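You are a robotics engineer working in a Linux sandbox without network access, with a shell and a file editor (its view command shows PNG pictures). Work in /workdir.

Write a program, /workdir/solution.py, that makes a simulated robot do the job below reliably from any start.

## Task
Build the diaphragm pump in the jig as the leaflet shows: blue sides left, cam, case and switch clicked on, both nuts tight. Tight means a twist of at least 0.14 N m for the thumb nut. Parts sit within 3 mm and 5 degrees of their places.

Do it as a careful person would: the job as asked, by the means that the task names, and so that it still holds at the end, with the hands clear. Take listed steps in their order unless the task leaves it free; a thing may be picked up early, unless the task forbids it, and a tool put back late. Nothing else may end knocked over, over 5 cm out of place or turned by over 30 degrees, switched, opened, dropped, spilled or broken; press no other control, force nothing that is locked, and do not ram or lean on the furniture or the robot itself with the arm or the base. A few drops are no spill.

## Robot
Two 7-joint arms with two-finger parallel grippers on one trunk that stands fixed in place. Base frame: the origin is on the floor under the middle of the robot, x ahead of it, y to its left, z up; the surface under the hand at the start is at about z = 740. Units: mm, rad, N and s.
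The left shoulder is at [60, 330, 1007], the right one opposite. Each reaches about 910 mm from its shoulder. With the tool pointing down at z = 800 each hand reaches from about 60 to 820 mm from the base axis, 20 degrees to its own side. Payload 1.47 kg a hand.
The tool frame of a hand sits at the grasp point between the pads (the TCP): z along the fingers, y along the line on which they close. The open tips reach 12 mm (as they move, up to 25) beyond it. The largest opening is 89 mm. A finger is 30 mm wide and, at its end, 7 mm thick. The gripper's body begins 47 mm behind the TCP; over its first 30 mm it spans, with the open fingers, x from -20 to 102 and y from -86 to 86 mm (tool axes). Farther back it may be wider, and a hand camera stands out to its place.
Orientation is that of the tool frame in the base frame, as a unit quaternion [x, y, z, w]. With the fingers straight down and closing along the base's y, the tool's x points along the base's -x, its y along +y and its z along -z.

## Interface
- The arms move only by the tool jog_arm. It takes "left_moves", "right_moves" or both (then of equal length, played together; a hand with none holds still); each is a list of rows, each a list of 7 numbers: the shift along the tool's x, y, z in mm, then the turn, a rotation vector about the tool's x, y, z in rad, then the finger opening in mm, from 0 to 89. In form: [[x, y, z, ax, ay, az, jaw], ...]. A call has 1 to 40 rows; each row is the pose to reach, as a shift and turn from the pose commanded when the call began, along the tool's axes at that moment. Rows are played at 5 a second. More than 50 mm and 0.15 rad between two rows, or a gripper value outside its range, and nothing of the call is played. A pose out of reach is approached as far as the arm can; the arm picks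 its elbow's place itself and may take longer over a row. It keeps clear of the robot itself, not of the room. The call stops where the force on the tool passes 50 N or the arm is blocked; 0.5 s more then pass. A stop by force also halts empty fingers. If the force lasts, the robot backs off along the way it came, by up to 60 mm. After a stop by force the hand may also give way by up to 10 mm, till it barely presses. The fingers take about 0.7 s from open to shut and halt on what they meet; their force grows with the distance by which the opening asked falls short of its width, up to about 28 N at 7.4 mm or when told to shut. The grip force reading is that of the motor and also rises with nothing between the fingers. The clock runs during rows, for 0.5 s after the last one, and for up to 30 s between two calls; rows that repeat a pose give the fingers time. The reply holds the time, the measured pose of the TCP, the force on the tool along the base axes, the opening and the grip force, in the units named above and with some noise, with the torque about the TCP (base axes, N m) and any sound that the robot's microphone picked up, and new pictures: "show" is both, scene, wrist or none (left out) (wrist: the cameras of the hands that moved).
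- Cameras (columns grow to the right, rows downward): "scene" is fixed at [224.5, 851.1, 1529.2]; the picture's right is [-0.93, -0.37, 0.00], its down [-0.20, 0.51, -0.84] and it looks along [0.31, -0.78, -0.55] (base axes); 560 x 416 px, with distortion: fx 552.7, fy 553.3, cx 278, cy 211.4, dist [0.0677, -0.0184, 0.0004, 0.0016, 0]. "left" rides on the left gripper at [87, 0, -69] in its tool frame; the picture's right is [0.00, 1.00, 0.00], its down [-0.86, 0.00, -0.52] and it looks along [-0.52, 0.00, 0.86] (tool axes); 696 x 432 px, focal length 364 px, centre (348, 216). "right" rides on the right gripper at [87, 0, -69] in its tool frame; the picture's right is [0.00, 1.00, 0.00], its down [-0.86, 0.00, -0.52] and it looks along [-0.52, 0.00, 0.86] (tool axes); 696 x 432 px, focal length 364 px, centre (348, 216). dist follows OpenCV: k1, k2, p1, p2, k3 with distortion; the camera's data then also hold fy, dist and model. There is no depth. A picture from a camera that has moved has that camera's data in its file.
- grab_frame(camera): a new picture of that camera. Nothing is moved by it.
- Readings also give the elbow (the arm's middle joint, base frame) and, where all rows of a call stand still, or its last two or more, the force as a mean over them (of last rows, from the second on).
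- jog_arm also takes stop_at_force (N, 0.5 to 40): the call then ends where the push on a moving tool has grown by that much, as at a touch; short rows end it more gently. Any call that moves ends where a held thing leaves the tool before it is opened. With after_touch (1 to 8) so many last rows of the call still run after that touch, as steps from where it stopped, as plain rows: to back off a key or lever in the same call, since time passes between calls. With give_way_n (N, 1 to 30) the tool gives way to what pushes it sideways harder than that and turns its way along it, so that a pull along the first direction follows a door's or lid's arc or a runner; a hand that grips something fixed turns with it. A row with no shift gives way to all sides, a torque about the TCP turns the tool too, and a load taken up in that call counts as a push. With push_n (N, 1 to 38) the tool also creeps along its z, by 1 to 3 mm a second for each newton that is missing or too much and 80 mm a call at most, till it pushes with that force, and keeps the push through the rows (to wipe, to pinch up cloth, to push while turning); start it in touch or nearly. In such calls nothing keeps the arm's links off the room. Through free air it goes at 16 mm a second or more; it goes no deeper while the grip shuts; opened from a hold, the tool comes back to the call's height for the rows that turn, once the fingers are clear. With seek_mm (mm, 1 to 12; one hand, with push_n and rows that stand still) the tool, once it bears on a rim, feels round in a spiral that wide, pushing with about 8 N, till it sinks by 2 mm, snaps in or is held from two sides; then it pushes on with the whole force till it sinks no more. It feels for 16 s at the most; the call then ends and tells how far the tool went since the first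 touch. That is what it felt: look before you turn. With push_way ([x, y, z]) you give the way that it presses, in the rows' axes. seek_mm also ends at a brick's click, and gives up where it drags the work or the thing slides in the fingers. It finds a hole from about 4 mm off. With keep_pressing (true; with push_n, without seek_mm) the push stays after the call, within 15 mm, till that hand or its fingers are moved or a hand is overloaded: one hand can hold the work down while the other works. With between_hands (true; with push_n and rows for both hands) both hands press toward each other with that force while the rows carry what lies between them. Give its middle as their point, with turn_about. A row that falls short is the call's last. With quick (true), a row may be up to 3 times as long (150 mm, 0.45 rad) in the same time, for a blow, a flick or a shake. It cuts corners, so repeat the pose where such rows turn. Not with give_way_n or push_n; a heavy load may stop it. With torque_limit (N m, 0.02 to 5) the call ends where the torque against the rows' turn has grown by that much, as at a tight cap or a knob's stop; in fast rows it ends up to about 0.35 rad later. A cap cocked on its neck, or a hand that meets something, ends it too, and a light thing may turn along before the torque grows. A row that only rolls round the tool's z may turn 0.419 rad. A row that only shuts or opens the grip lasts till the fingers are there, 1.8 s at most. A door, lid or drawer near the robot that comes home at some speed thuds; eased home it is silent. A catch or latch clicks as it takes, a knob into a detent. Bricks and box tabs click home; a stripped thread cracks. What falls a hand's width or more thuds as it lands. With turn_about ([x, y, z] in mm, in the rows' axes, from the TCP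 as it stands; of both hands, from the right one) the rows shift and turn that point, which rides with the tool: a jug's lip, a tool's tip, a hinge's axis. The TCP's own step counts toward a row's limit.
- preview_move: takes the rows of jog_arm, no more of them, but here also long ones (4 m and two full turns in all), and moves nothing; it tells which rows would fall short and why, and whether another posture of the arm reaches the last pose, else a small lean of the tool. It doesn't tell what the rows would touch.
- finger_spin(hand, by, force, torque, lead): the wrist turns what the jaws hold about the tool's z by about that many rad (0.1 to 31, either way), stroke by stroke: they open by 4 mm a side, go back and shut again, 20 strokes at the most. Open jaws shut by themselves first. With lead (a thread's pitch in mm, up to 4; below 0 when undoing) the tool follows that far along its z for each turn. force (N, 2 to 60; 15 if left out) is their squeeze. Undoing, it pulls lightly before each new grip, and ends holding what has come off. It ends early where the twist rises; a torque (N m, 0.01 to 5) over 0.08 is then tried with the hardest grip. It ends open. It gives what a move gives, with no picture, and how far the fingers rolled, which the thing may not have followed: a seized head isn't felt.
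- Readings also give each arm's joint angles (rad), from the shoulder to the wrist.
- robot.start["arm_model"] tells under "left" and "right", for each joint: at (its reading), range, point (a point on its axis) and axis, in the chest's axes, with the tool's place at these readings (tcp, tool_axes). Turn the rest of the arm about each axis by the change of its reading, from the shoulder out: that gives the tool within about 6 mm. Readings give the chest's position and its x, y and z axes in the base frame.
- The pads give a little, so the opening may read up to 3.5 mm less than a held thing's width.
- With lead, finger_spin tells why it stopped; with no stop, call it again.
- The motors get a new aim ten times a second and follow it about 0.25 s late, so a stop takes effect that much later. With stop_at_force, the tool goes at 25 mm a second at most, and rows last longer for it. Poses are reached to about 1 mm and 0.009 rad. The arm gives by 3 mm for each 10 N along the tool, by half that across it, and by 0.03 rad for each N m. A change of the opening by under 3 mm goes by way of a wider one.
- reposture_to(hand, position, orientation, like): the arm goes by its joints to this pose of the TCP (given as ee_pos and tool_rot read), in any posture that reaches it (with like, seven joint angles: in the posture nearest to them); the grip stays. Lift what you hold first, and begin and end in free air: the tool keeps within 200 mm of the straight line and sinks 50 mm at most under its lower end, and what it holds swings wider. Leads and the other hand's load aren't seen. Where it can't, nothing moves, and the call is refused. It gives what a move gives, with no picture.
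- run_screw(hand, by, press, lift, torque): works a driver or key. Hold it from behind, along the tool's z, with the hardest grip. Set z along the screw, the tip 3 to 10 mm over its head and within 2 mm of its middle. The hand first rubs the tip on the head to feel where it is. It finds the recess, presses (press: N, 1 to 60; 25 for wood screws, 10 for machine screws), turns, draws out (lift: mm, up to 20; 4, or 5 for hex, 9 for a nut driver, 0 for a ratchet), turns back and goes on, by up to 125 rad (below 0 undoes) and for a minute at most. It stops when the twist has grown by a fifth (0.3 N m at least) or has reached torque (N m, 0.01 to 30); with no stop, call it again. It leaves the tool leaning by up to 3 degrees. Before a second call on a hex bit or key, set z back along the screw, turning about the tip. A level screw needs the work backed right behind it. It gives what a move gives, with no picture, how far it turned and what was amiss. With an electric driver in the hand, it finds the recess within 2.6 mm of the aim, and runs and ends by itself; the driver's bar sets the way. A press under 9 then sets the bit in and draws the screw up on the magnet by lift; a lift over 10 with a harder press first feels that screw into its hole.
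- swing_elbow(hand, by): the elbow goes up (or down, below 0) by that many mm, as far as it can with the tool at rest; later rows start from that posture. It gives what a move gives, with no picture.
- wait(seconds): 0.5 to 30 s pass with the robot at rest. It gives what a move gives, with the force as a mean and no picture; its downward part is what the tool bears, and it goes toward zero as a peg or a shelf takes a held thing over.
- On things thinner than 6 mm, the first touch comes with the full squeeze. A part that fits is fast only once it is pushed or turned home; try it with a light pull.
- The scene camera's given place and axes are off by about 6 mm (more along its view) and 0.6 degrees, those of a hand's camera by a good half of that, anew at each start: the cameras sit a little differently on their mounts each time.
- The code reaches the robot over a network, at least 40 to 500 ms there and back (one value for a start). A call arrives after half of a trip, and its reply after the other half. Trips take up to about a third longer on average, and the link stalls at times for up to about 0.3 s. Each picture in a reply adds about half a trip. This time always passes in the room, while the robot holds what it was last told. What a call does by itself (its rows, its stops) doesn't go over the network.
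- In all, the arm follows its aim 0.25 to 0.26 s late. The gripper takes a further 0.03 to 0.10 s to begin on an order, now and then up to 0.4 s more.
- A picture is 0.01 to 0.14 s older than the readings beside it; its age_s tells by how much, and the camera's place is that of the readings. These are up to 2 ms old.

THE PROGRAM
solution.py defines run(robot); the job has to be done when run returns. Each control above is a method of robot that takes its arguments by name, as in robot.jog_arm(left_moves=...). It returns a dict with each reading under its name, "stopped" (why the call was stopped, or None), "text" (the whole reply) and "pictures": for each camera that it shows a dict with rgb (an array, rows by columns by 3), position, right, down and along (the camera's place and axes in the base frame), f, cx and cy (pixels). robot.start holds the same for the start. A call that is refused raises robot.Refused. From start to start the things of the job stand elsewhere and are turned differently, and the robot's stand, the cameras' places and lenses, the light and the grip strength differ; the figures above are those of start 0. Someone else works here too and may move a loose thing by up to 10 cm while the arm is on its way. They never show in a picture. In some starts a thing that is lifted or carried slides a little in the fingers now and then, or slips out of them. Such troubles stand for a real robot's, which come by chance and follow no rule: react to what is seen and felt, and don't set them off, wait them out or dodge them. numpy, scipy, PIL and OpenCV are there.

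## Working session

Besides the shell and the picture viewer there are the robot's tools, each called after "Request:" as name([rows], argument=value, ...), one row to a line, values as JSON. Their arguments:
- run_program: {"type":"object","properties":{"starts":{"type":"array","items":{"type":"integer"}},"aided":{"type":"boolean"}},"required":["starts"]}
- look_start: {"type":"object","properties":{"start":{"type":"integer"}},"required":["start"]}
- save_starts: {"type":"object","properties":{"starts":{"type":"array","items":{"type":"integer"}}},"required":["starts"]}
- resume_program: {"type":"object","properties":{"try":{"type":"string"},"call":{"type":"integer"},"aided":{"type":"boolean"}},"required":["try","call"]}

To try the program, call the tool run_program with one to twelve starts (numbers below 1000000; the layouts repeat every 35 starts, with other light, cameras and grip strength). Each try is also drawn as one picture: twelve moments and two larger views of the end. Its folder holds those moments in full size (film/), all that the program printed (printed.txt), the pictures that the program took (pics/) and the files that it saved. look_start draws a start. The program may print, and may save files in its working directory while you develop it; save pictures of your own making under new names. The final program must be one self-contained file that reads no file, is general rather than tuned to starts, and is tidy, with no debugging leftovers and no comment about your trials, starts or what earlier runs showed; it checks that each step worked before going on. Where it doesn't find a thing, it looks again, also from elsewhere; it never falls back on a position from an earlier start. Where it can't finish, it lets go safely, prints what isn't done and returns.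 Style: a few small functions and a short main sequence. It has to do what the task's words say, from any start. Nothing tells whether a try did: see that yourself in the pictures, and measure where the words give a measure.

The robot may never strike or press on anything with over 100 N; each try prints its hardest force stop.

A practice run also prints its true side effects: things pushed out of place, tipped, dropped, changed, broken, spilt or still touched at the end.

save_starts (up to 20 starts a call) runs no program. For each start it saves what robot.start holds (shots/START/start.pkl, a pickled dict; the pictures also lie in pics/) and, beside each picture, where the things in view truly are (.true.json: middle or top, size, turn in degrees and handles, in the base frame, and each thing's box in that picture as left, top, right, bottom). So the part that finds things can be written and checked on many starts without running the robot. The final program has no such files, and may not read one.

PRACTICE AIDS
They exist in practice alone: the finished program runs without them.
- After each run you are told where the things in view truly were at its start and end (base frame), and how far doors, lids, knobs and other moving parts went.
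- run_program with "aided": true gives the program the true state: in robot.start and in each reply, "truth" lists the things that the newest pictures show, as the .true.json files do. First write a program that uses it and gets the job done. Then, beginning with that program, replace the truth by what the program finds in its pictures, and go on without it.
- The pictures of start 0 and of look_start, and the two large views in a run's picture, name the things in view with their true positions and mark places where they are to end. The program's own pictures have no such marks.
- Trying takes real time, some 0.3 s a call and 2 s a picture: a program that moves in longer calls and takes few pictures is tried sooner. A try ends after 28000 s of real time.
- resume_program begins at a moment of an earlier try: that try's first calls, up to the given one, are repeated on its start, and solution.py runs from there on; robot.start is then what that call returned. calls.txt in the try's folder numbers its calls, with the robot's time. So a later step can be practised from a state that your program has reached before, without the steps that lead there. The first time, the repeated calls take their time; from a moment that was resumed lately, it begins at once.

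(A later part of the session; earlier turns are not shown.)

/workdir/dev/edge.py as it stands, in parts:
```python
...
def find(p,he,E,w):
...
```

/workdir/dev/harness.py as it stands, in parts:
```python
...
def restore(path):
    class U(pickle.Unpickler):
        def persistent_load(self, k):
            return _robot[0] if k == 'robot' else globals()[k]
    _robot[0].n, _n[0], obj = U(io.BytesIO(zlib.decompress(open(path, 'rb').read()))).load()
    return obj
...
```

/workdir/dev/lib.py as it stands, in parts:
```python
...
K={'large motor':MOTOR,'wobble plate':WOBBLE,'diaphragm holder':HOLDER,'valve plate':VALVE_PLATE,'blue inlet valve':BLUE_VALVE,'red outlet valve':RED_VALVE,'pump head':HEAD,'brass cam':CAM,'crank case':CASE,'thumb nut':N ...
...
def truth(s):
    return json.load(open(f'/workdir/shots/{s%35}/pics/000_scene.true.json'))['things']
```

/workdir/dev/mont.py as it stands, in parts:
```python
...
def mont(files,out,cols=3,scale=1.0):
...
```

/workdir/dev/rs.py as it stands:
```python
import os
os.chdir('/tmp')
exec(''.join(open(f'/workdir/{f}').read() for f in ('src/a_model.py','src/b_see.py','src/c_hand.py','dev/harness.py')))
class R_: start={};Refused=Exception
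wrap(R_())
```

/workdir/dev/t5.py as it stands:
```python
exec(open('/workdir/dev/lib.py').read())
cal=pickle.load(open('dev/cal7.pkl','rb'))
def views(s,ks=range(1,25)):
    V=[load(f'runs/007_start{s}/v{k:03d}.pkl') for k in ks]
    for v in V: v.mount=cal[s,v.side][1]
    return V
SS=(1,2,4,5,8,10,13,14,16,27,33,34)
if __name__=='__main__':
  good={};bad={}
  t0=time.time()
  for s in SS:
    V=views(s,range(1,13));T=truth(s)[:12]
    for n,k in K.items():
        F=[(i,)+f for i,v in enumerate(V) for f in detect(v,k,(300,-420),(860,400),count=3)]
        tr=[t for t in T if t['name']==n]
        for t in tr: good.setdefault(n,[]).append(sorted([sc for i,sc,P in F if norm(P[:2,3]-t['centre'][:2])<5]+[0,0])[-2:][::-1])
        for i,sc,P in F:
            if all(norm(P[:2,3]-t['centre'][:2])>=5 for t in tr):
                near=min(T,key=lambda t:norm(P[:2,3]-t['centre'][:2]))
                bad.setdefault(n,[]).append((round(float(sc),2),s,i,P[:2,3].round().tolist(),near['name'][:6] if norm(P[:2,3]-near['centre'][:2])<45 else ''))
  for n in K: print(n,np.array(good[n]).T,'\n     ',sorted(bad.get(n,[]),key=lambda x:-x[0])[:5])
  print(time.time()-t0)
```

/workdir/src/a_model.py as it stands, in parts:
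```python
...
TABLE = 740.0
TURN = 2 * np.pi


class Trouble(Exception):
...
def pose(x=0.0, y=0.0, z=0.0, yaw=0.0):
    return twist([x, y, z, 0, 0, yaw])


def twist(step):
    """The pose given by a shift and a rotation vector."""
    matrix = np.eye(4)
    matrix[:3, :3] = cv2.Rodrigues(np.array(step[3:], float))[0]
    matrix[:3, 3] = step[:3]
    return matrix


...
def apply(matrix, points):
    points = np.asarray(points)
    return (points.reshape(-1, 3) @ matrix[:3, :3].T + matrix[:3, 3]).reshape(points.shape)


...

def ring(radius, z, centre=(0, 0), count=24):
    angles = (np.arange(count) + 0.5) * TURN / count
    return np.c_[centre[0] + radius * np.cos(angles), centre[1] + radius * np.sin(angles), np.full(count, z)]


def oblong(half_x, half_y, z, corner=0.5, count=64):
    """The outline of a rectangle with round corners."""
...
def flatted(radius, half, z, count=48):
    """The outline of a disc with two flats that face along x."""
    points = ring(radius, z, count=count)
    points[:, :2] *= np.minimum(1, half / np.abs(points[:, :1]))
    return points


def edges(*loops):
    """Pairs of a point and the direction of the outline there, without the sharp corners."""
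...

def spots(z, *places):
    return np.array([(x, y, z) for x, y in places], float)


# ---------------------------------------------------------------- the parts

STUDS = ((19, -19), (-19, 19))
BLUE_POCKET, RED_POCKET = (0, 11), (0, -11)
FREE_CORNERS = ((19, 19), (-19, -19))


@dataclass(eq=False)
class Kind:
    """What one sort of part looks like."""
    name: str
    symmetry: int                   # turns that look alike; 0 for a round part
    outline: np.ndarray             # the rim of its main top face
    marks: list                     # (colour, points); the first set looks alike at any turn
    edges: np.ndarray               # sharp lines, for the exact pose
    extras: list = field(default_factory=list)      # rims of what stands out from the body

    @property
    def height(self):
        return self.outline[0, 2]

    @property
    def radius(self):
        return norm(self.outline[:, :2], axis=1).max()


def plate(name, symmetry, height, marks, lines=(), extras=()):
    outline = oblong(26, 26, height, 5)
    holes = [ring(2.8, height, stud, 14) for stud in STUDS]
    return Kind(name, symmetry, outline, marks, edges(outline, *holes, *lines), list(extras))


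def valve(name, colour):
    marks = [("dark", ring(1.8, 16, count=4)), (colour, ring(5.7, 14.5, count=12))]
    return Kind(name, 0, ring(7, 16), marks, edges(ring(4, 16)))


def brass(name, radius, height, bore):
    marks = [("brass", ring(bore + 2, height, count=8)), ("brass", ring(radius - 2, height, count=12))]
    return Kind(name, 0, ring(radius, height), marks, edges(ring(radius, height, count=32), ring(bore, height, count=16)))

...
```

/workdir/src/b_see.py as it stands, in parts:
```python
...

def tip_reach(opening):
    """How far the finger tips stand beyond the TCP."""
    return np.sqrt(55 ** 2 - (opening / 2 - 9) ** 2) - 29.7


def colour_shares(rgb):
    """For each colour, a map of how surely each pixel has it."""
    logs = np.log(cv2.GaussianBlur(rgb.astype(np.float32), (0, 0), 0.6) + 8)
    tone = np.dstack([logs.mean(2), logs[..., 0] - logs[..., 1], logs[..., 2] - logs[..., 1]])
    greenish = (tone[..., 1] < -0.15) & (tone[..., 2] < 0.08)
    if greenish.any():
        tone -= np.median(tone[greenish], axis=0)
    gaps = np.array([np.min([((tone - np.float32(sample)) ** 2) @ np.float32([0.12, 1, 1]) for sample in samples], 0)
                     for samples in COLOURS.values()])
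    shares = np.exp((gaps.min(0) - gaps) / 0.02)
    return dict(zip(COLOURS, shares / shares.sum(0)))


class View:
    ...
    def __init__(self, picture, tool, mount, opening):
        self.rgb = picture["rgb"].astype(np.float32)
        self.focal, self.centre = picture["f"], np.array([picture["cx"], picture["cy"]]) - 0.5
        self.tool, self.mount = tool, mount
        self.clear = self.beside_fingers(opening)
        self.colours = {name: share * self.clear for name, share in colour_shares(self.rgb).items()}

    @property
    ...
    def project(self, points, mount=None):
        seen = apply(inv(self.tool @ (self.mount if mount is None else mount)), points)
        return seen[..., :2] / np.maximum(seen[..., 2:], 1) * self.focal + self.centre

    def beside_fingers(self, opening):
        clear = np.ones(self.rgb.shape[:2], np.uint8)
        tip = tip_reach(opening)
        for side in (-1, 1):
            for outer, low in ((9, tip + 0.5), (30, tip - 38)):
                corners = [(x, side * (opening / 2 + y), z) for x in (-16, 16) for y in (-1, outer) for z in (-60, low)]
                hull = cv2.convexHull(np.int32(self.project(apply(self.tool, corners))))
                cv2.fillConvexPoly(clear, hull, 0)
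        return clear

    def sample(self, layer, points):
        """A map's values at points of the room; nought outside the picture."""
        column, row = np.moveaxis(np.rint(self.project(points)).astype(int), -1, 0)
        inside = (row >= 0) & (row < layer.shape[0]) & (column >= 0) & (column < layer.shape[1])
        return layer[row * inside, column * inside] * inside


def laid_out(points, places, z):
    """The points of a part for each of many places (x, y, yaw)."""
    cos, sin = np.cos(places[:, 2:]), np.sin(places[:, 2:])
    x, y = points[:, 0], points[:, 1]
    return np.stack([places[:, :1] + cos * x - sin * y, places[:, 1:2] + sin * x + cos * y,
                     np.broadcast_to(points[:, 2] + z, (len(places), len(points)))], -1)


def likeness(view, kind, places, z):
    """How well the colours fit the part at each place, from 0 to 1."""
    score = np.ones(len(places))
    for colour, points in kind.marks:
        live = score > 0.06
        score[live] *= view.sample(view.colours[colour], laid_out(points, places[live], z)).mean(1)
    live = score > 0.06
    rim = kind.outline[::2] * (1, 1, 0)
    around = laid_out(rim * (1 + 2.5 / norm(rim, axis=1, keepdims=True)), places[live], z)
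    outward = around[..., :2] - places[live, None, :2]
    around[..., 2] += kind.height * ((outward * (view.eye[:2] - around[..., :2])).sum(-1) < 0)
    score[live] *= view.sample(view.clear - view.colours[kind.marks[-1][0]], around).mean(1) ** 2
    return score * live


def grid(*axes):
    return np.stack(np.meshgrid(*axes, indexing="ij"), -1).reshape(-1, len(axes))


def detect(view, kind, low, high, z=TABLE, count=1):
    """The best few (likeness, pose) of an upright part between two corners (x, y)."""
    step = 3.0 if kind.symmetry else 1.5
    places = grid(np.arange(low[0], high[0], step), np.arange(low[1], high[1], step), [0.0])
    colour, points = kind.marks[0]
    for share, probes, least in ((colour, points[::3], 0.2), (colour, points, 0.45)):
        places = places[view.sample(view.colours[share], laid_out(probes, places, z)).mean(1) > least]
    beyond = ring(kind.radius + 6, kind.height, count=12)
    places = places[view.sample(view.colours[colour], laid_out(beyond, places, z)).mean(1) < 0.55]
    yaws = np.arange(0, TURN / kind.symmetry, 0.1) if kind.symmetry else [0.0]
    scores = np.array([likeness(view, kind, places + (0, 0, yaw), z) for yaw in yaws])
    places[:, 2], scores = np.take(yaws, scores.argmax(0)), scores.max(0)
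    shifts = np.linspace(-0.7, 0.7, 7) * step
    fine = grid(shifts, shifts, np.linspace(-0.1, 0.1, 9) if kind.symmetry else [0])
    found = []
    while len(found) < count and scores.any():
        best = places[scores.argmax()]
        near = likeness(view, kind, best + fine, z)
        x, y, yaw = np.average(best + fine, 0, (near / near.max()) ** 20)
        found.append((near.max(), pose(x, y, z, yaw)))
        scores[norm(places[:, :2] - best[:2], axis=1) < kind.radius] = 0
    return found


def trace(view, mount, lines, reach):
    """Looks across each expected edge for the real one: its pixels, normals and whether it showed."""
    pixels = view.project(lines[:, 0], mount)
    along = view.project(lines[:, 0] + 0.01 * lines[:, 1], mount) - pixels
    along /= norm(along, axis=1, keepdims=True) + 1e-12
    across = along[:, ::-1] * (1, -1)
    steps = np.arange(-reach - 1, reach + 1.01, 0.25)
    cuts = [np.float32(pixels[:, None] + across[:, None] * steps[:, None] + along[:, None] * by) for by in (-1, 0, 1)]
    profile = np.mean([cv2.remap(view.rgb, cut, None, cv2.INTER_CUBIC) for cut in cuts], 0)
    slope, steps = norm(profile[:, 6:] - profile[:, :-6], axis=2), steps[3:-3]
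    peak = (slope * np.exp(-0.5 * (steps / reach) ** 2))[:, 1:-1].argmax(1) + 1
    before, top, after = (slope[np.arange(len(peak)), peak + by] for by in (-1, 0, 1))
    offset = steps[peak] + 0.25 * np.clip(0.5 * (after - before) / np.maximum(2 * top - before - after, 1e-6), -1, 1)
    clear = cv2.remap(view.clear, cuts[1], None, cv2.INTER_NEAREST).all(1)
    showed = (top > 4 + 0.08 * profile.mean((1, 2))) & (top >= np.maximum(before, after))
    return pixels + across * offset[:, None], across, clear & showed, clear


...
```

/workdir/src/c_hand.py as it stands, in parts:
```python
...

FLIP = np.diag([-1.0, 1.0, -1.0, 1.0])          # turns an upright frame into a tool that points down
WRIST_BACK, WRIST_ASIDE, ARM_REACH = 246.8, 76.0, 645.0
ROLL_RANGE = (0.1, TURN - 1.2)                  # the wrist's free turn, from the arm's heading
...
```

View /workdir/view/a.png

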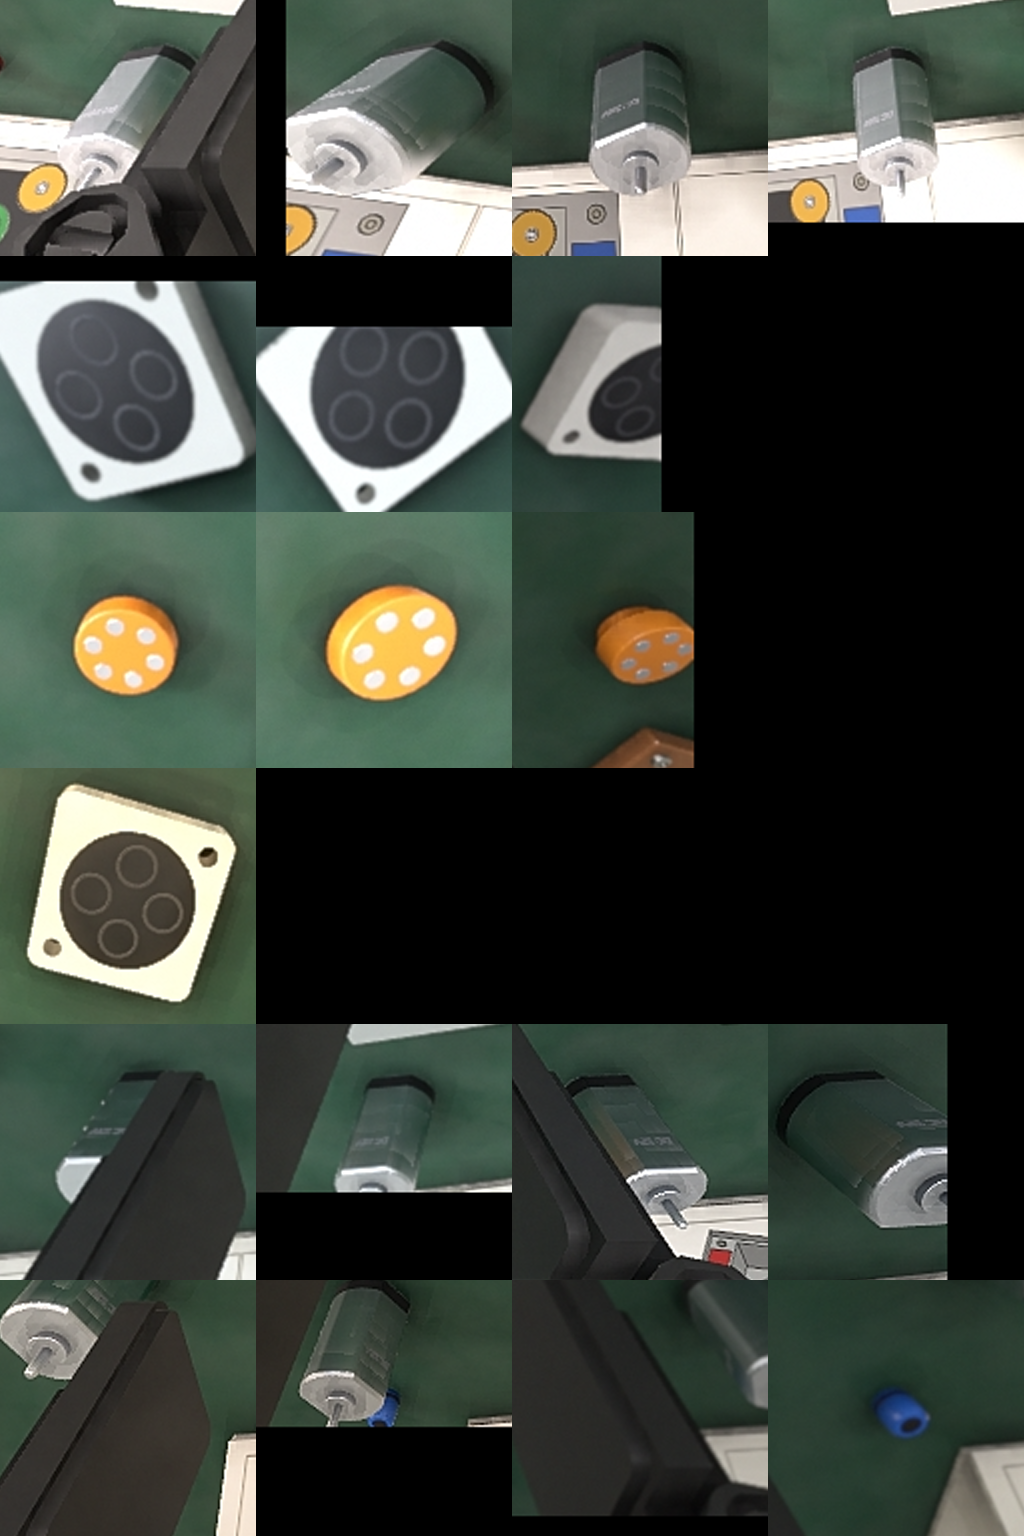

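```bash
cd /workdir; python - <<'E'
s=open('src/a_model.py').read()
head=s[:s.index('# ---------------------------------------------------------------- the parts')]
head=head.replace('''def ring(radius''','''def raised(matrix, by):
    return pose(z=by) @ matrix


def grid(*axes):
    return np.stack(np.meshgrid(*axes, indexing="ij"), -1).reshape(-1, len(axes))


def ring(radius''').replace("TURN = 2 * np.pi\n","TURN = 2 * np.pi\nQUARTER = TURN / 4\n")
body='''# ---------------------------------------------------------------- the parts

STUDS = ((-19, 19), (19, -19))
BLUE_POCKET, RED_POCKET = (0, 11), (0, -11)
FREE_CORNERS = ((19, 19), (-19, -19))


@dataclass(frozen=True)
class Grip:
    """A way to hold a part: the fingers close along its y axis turned by the angle."""
    angle: float
    width: float
    low: float                      # height of the finger tips over the part's underside
    aside: float = 0.0              # shift of the fingers along their own breadth

    def tool(self, lean=0.0):
        """The tool's pose in the part's frame; a lean tips it over the fingers' lower corner."""
        corner = -15 * np.sign(lean)
        tipped = twist([corner + np.clip(30 * lean, -9, 9), 0, 0, 0, -lean, 0]) @ pose(-corner, 0, tip_reach(self.width))
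        return pose(yaw=self.angle) @ pose(self.aside, 0, self.low) @ tipped @ FLIP


def both_ways(angles, width, low, aside=0.0):
    """Each grip with the camera on the one side and on the other."""
    return [Grip(angle + flip, width, low, aside * np.cos(flip)) for angle in angles for flip in (0, np.pi)]


@dataclass(eq=False)
class Kind:
    """What one sort of part looks like, and how it can be carried."""
    name: str
    symmetry: int                   # turns that look alike; 0 for a round part
    outline: np.ndarray             # the rim of its main top face
    marks: list                     # (colour, points); the first set looks alike at any turn
    edges: np.ndarray               # sharp lines, for the exact pose
    grips: list = field(default_factory=list)
    extras: list = field(default_factory=list)      # rims of what stands out from the body

    @property
    def height(self):
        return self.outline[0, 2]

    @property
    def rims(self):
        return [self.outline, *self.extras]

    @property
    def radius(self):
        return norm(np.concatenate(self.rims)[:, :2], axis=1).max()

    @property
    def turns(self):
        count = self.symmetry or 32
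        return [pose(yaw=TURN * k / count) for k in range(count)]


def plate(name, symmetry, height, marks, lines=(), grips=both_ways((0, QUARTER), 52, 3), extras=()):
    outline = oblong(26, 26, height, 5)
    holes = [ring(2.8, height, stud, 14) for stud in STUDS]
    return Kind(name, symmetry, outline, marks, edges(outline, *holes, *lines), grips, list(extras))


def valve(name, colour):
    marks = [("dark", ring(1.8, 16, count=4)), (colour, ring(5.7, 14.5, count=12))]
    return Kind(name, 0, ring(7, 16), marks, edges(ring(4, 16)), [Grip(0, 14, 4)])


def brass(name, radius, height, bore):
    marks = [("brass", ring(bore + 2, height, count=8)), ("brass", ring(radius - 2, height, count=12))]
    lines = edges(ring(radius, height, count=32), ring(bore, height, count=16))
    return Kind(name, 0, ring(radius, height), marks, lines, [Grip(0, round(2 * radius), 2.5)])


JIG = Kind(
    "jig", 1, oblong(36, 58, 6),
    [("light", ring(24, 30, count=12)), ("blue", oblong(10, 4, 6, count=8) + (0, 50, 0)),
     ("red", oblong(10, 4, 6, count=8) - (0, 50, 0)), ("light", oblong(27, 31, 30, count=24))],
    edges(oblong(30.1, 34.1, 30), oblong(36, 57.9, 6), flatted(18.4, 15.4, 30),
          oblong(14, 10, 6, count=40) + (0, 46, 0), oblong(14, 10, 6, count=40) - (0, 46, 0)),
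    extras=[oblong(30, 34, 30), oblong(31, 52, 10)])
MOTOR = Kind(
    "motor", 2, flatted(18, 15, 50),
    [("light", ring(10, 50, count=8)), ("light", flatted(16, 13, 50, 24))],
    edges(flatted(18, 14.9, 49.3), ring(6.5, 53)),
    both_ways([QUARTER], 30, 30) + both_ways([0], 36, 30), [ring(6.5, 53), ring(2, 64)])
CAM = brass("cam", 8, 11, 1.9)
CASE = Kind(
    "crank case", 2, oblong(26, 26, 20.3, 5),
    [("dark", ring(22, 20, count=12)),
     *(("light", np.array([(*stud, z) for z in (32, 42, 52, 62)])) for stud in STUDS),
     ("dark", oblong(24, 24, 20, 5, 24))],
    edges(oblong(26, 26, 20.3, 5), ring(19, 20.3, count=32)),
    both_ways((0, QUARTER), 52, 9), [ring(2.5, 71, stud) for stud in STUDS])
WOBBLE = Kind(
    "wobble plate", 0, ring(17, 17),
    [("orange", ring(4, 17, count=6)), ("orange", ring(15, 17, count=16))],
    edges(ring(17, 16, count=48)), [Grip(0, 34, 7)])
HOLDER = plate(
    "diaphragm holder", 2, 14,
    [("dark", ring(17.5, 14, count=12)), ("light", oblong(23.5, 23.5, 14, 2, 24)),
     ("light", spots(14, *FREE_CORNERS))], [ring(20.1, 14, count=40)])
VALVE_PLATE = plate(
    "valve plate", 1, 12,
    [("light", ring(23.5, 12, count=12)), ("blue", ring(8.6, 12, BLUE_POCKET, 8)),
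     ("red", ring(8.6, 12, RED_POCKET, 8)), ("light", oblong(23.5, 23.5, 12, 2, 24))],
    [ring(10, 12, pocket) for pocket in (BLUE_POCKET, RED_POCKET)])
BLUE_VALVE = valve("blue inlet valve", "blue")
RED_VALVE = valve("red outlet valve", "red")
HEAD = plate(
    "pump head", 1, 16,
    [("dark", ring(14, 16, count=12)), ("blue", spots(11, (0, 36), (0, 39), (0, 41))),
     ("red", spots(11, (0, -36), (0, -39), (0, -41))), ("dark", oblong(24, 24, 16, 5, 24))],
    grips=both_ways([QUARTER], 52, 3) + both_ways((0, np.pi), 52, 3, 25), extras=[oblong(7, 43, 15), ring(5, 23)])
NUT = brass("thumb nut", 10.8, 14, 2.7)
SWITCH = Kind(
    "pressure switch", 0, ring(11, 22),
    [("light", ring(1.5, 26.5, count=4)), ("green", ring(6.5, 26, count=12))],
    edges(ring(3.5, 26.6)), [Grip(0, 22, 6)], [ring(7, 27)])


@dataclass(eq=False)
class Step:
    """One picture of the leaflet: a part, its seat in the jig's frame and the grips that fit there."""
    kind: Kind
    seat: np.ndarray
    grips: list
    clicks: bool = False


ANY_ANGLE = np.arange(4) * QUARTER / 2
STEPS = [
    Step(MOTOR, pose(z=6), MOTOR.grips[:2]),
    Step(CAM, pose(z=59), both_ways(ANY_ANGLE, 16, 2.5), clicks=True),
    Step(CASE, pose(z=50), CASE.grips, clicks=True),
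    Step(WOBBLE, pose(z=64), both_ways([-QUARTER / 2], 34, 9.5)),
    Step(HOLDER, pose(z=70), HOLDER.grips),
    Step(VALVE_PLATE, pose(z=84), VALVE_PLATE.grips),
    Step(BLUE_VALVE, pose(*BLUE_POCKET, 90), both_ways([0.7], 14, 8.8, 11)),
    Step(RED_VALVE, pose(*RED_POCKET, 90), both_ways([0.7], 14, 8.8, -11)),
    Step(HEAD, pose(z=96), HEAD.grips[:2]),
    *(Step(NUT, pose(*stud, 112), both_ways(ANY_ANGLE, 22, 7)) for stud in STUDS),
    Step(SWITCH, pose(z=112), both_ways([-QUARTER / 2], 22, 6), clicks=True),
]
'''
head=head.replace('''def spots(z''','''def tip_reach(opening):
    """How far the finger tips stand beyond the TCP."""
    return np.sqrt(55 ** 2 - (opening / 2 - 9) ** 2) - 29.7


def spots(z''').replace("QUARTER = TURN / 4\n","QUARTER = TURN / 4\nFLIP = np.diag([-1.0, 1.0, -1.0, 1.0])          # turns an upright frame into a tool that points down\n")
open('src/a_model.py','w').write(head+body)

s=open('src/b_see.py').read()
a=s.index('def tip_reach');b=s.index('def colour_shares');s=s[:a]+s[b:]
a=s.index('def grid(');b=s.index('def detect');s=s[:a]+s[b:]
a=s.index('def detect');b=s.index('def trace')
s=s[:a]+'''def detect(view, kind, places, count=1):
    """The best few (likeness, pose) of a part that stands on the table at one of the places (x, y)."""
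    places = np.c_[places, np.zeros(len(places))]
    colour, points = kind.marks[0]
    for probes, least in ((points[:1], 0.05), (points[::3], 0.2), (points, 0.45)):
        places = places[view.sample(view.colours[colour], laid_out(probes, places)).mean(1) > least]
    beyond = ring(kind.radius + 6, kind.height, count=12)
    places = places[view.sample(view.colours[colour], laid_out(beyond, places)).mean(1) < 0.55]
    yaws = np.arange(0, TURN / kind.symmetry, 0.1) if kind.symmetry else [0.0]
    scores = np.array([likeness(view, kind, places + (0, 0, yaw)) for yaw in yaws])
    places[:, 2], scores = np.take(yaws, scores.argmax(0)), scores.max(0)
    shifts = np.linspace(-2, 2, 7)
    fine = grid(shifts, shifts, np.linspace(-0.1, 0.1, 9) if kind.symmetry else [0])
    found = []
    while len(found) < count and scores.any():
        best = places[scores.argmax()]
        near = likeness(view, kind, best + fine)
        x, y, yaw = np.average(best + fine, 0, (near / near.max()) ** 20)
        found.append((near.max(), pose(x, y, TABLE, yaw)))
        scores[norm(places[:, :2] - best[:2], axis=1) < kind.radius] = 0
    return found


'''+s[b:]
s=s.replace('def laid_out(points, places, z):','def laid_out(points, places):').replace('points[:, 2] + z,','points[:, 2] + TABLE,').replace('def likeness(view, kind, places, z):','def likeness(view, kind, places):').replace('places[live], z)','places[live])')
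s=s.replace('''        self.clear = self.beside_fingers(opening)
        self.colours = {name: share * self.clear for name, share in colour_shares(self.rgb).items()}
''','''        self.clear = np.ones(self.rgb.shape[:2], np.uint8)
        self.colours = colour_shares(self.rgb)
        for side in (-1, 1):
            for outer, short in ((9, -0.5), (30, 38)):
                corners = grid((-16, 16), side * (opening / 2 + np.array([-1, outer])), (-60, tip_reach(opening) - short))
                self.hide(apply(tool, corners))
''')
a=s.index('    def beside_fingers');b=s.index('    def sample')
s=s[:a]+'''    def hide(self, points):
        """Leaves out the part of the picture that a thing covers."""
        cv2.fillConvexPoly(self.clear, cv2.convexHull(np.int32(self.project(points))), 0)
        for share in self.colours.values():
            share *= self.clear

'''+s[b:]
open('src/b_see.py','w').write(s)
s=open('src/c_hand.py').read()
s=s.replace("FLIP = np.diag([-1.0, 1.0, -1.0, 1.0])          # turns an upright frame into a tool that points down\n","")
open('src/c_hand.py','w').write(s)
E
cat > src/d_bench.py <<'E'


# ---------------------------------------------------------------- the bench

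CORNER, SIZE = np.array([220, -520]), (760, 1040)       # the map's first cell and its extent, a cell a millimetre
LOOKS_RIGHT = 0.4                                       # the least likeness that counts as a find
BOLDEST_FIRST = (HOLDER, VALVE_PLATE, HEAD, CASE, MOTOR, WOBBLE, SWITCH, CAM, NUT, BLUE_VALVE, RED_VALVE)


def cells(points):
    """The map's rows and columns for points of the room."""
    index = np.clip(np.rint(points[..., :2] - CORNER).astype(int), 0, np.subtract(SIZE, 1))
    return index[..., 0], index[..., 1]


def disc(radius):
    return cv2.getStructuringElement(cv2.MORPH_ELLIPSE, (2 * radius + 1,) * 2)


def gripper_points(opening, width):
    """Points on the gripper's lower side, from the opening down to the width, in the tool's frame."""
    tip, inner, outer = tip_reach(width), width / 2 + 2, opening / 2
    paired = [((-15, inner, tip - 40), (15, outer + 8.5, tip)), ((-12, inner, tip - 60), (12, outer + 18, tip - 38)),
              ((-20, 0, -47), (20, outer + 42, -47)), ((20, 0, -47), (104, 24, -47)), ((-42, 0, -77), (42, 55, -77))]
    points = np.concatenate([grid(*(np.linspace(a, b, int(np.ceil((b - a) / 5)) + 1) for a, b in zip(*box))) for box in paired])
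    return np.r_[points, points * (1, -1, 1)]


class Bench:
    """What is known of the table: the jig, the pump so far, the loose parts and what is in the way."""

    def __init__(self):
        self.jig = self.pump = None                     # the pump has a little play in the jig
        self.built, self.loose = [], {step: None for step in STEPS}
        self.mat, self.slopes = np.zeros(SIZE, bool), np.zeros(SIZE, np.float32)

    def things(self, without=None):
        """(kind, pose) of all that stands on the table."""
        loose = [(step.kind, place) for step, place in self.loose.items() if step is not without and place is not None]
        return [(JIG, self.jig), *((step.kind, self.pump @ step.seat) for step in self.built), *loose]

    def chart(self, views):
        """Maps the bare mat. Wide things beside it, like the leaflet, are taken to rise steeply from their rims."""
        ground = grid(*(first + np.arange(0, size, 2) + 0.5 for first, size in zip(CORNER, SIZE)), [TABLE])
        seen = np.max([view.sample(view.colours["mat"], ground) for view in views], 0).reshape(SIZE[0] // 2, -1) > 0.6
        _, labels, sizes, _ = cv2.connectedComponentsWithStats(cv2.morphologyEx(np.uint8(seen), cv2.MORPH_OPEN, disc(1)))
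        other = np.uint8(labels != 1 + sizes[1:, cv2.CC_STAT_AREA].argmax())
        wide = other & cv2.dilate(cv2.morphologyEx(other, cv2.MORPH_OPEN, disc(25)), disc(11))
        wide, other = (cv2.resize(mask, SIZE[::-1], interpolation=cv2.INTER_NEAREST) for mask in (wide, other))
        self.mat = other == 0
        self.slopes = (10 + 1.7 * cv2.distanceTransform(wide, cv2.DIST_L2, 5)) * wide

    def heights(self, things):
        """The map of how high things stand over the table."""
        heights = self.slopes.copy()
        for kind, place in things:
            for rim in kind.rims:
                mask = np.zeros(SIZE, np.uint8)
                rim = apply(place, rim)
                cv2.fillConvexPoly(mask, cv2.convexHull(np.int32(np.c_[cells(rim)[::-1]])), 1)
                np.maximum(heights, rim[:, 2].max() - TABLE, out=heights, where=mask > 0)
        return heights

    def room(self, things, tools, points, most=8):
        """How many millimetres the points keep from the things, for each pose of the tool."""
        heights = self.heights(things)
        heights[heights == 0] = -100
        points = np.array([apply(tool, points) for tool in tools]).reshape(len(tools), -1, 3)
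        index, room = cells(points), np.zeros(len(tools))
        for margin in range(1, most + 1):
            heights = cv2.dilate(heights, disc(1) if margin % 2 else np.ones((3, 3)))
            room += (points[..., 2] > TABLE + heights[index] + margin).all(1)
        return room

    def top_between(self, start, goal, without=None):
        """The height of the tallest thing near the straight way between two poses."""
        way = np.linspace(start[:2, 3], goal[:2, 3], 30)
        near = [(kind, place) for kind, place in self.things(without)
                if norm(way - place[:2, 3], axis=1).min() < kind.radius + 110]
        return max([TABLE + 30] + [place[2, 3] + rim[0, 2] for kind, place in near for rim in kind.rims])

    def places(self, kind, things, around=None, radius=None):
        """The spots of the table at which a part could stand."""
        places = grid(*(first + np.arange(0, size, 3 if kind.symmetry else 1.5) for first, size in zip(CORNER, SIZE)))
        if around is not None:
            places = places[norm(places - around[:2, 3], axis=1) < radius]
        return places[cv2.dilate(np.uint8(self.heights(things) > 0), disc(4))[cells(places)] == 0]

    def hide_pump(self, view):
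        for kind, place in self.things()[1:1 + len(self.built)]:
            rims = np.concatenate(kind.rims)
            view.hide(apply(place, np.r_[rims, rims * (1, 1, 0)] * (1.05, 1.05, 1)))

    def find_missing(self, views):
        """Looks in the pictures for the parts whose places aren't known."""
        for view in views:
            self.hide_pump(view)
        for step in sorted(self.loose, key=lambda step: BOLDEST_FIRST.index(step.kind)):
            if self.loose[step] is None:
                places = self.places(step.kind, self.things())
                finds = [find for view in views for find in detect(view, step.kind, places)]
                score, place = max(finds, key=lambda find: find[0], default=(0, None))
                self.loose[step] = place if score > LOOKS_RIGHT else None
E
cat > dev/t7.py <<'E'
exec(open('/workdir/dev/t5.py').read().split("if __name__")[0]);exec(open('src/d_bench.py').read())
ims=[]
for s in SS:
    t0=time.time()
    V=views(s,range(1,25));T=truth(s)[:12];t1=time.time()
    B=Bench();B.jig=B.pump=cal[s,'left'][0];B.chart(V);t2=time.time();B.find_missing(V[:12])
    e=[]
    for st,P in B.loose.items():
        tr=[t for t in T if K[t['name']] is st.kind]
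        e.append(-1 if P is None else min(norm(P[:2,3]-t['centre'][:2]) for t in tr))
    print(s,np.array(e).round(1),round(t1-t0,1),round(t2-t1,1),round(time.time()-t2,1))
    H=B.heights(B.things());im=np.dstack([np.clip(H*3,0,255),B.mat*90,np.clip(H,0,255)+(H>0)*60]).clip(0,255).astype('u1')[::-1,::-1]
    ims.append(np.ascontiguousarray(im))
mont(ims,'view/a.png',4,.4)
E
export OMP_NUM_THREADS=1 OPENBLAS_NUM_THREADS=1; python dev/t7.py
```

```text
1 [1.2 0.7 0.7 0.6 0.2 1.1 0.1 0.3 1.6 0.7 0.1 0.2] 5.2 0.6 16.9
2 [0.9 0.8 0.6 0.3 0.2 0.3 1.4 1.  0.6 0.7 0.4 0.3] 6.9 0.6 15.3
4 [1.7 0.9 0.9 0.3 0.8 0.6 0.9 0.6 1.1 0.5 1.1 1.4] 3.8 0.4 9.0
5 [1.5 1.  0.4 0.3 0.8 0.1 0.1 0.9 1.2 0.3 0.5 0.4] 3.3 0.6 15.7
8 [59.5  1.2  0.7  0.6  1.1  0.8  0.5  0.8  0.6  0.1  0.5  0.5] 4.6 0.7 18.4
10 [0.8 0.8 0.8 0.8 0.7 0.1 1.5 1.6 0.9 0.3 1.  0.2] 4.2 0.8 18.6
13 [1.  0.7 0.6 0.4 0.6 0.9 0.3 1.2 0.5 1.2 0.6 1. ] 4.4 0.6 15.5
14 [0.3 0.2 1.4 1.1 0.3 0.7 0.5 0.5 0.6 0.4 0.6 0.3] 4.5 0.7 16.4
16 [1.4 0.4 0.9 1.2 0.1 0.6 1.9 1.  2.  0.1 1.1 0.6] 3.8 0.6 14.3
27 [1.1 0.5 0.7 1.1 0.3 0.3 0.5 0.3 1.  0.3 0.1 1.1] 4.1 0.6 16.8
33 [0.8 0.2 0.3 1.  0.3 0.6 1.1 0.6 1.2 1.7 1.4 0.8] 4.2 0.8 18.0
34 [0.9 0.9 1.  0.7 0.7 1.9 2.9 0.3 0.9 0.2 0.8 0.8] 4.3 0.6 13.1
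```

View /workdir/view/a.png

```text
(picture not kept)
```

```bash
cd /workdir; ls src dev; python - <<'E'
exec(open('/workdir/dev/rs.py').read())
import glob
for f in ('/workdir/runs/009_start17/st_cam_103.pkl',):
    S=restore(f)
    print([k for k in S['hands'][0].reply])
E
grep -n "heard" -r runs/021_start17/log.txt | cut -c1-50
```

```text
dev:
b.sh
base.py
c1.py
cal7.pkl
edge.py
harness.py
he0_left.pkl
he0_right.pkl
j1.py
j2.py
lg.sh
lib.py
logv.py
mont.py
mv.py
rs.py
t1.py
t2.py
t3.py
t4.py
t5.py
t6.py
t7.py
v1.py
v2.py
v3.py
v4.py
v5.py
v6.py
x0.py
x1.py
xlib.py

src:
a_model.py
b_see.py
c_hand.py
d_bench.py
['stopped', 'text', 'time_s', 'left_ee_pos', 'left_tool_rot', 'left_force', 'left_mean force', 'left_wrist_torque', 'left_width', 'left_grasp_force', 'left_joint angles', 'left_elbow', 'right_ee_pos', 'right_tool_rot', 'right_force', 'right_mean force', 'right_wrist_torque', 'right_width', 'right_grasp_force', 'right_joint angles', 'right_elbow', 'chest position', 'chest axes', 'truth', 'pictures']
21:   #427 t952 jog_arm right {'push_n': 5} pos [6
32:   #433 t961 jog_arm right {'push_n': 25} pos [
```

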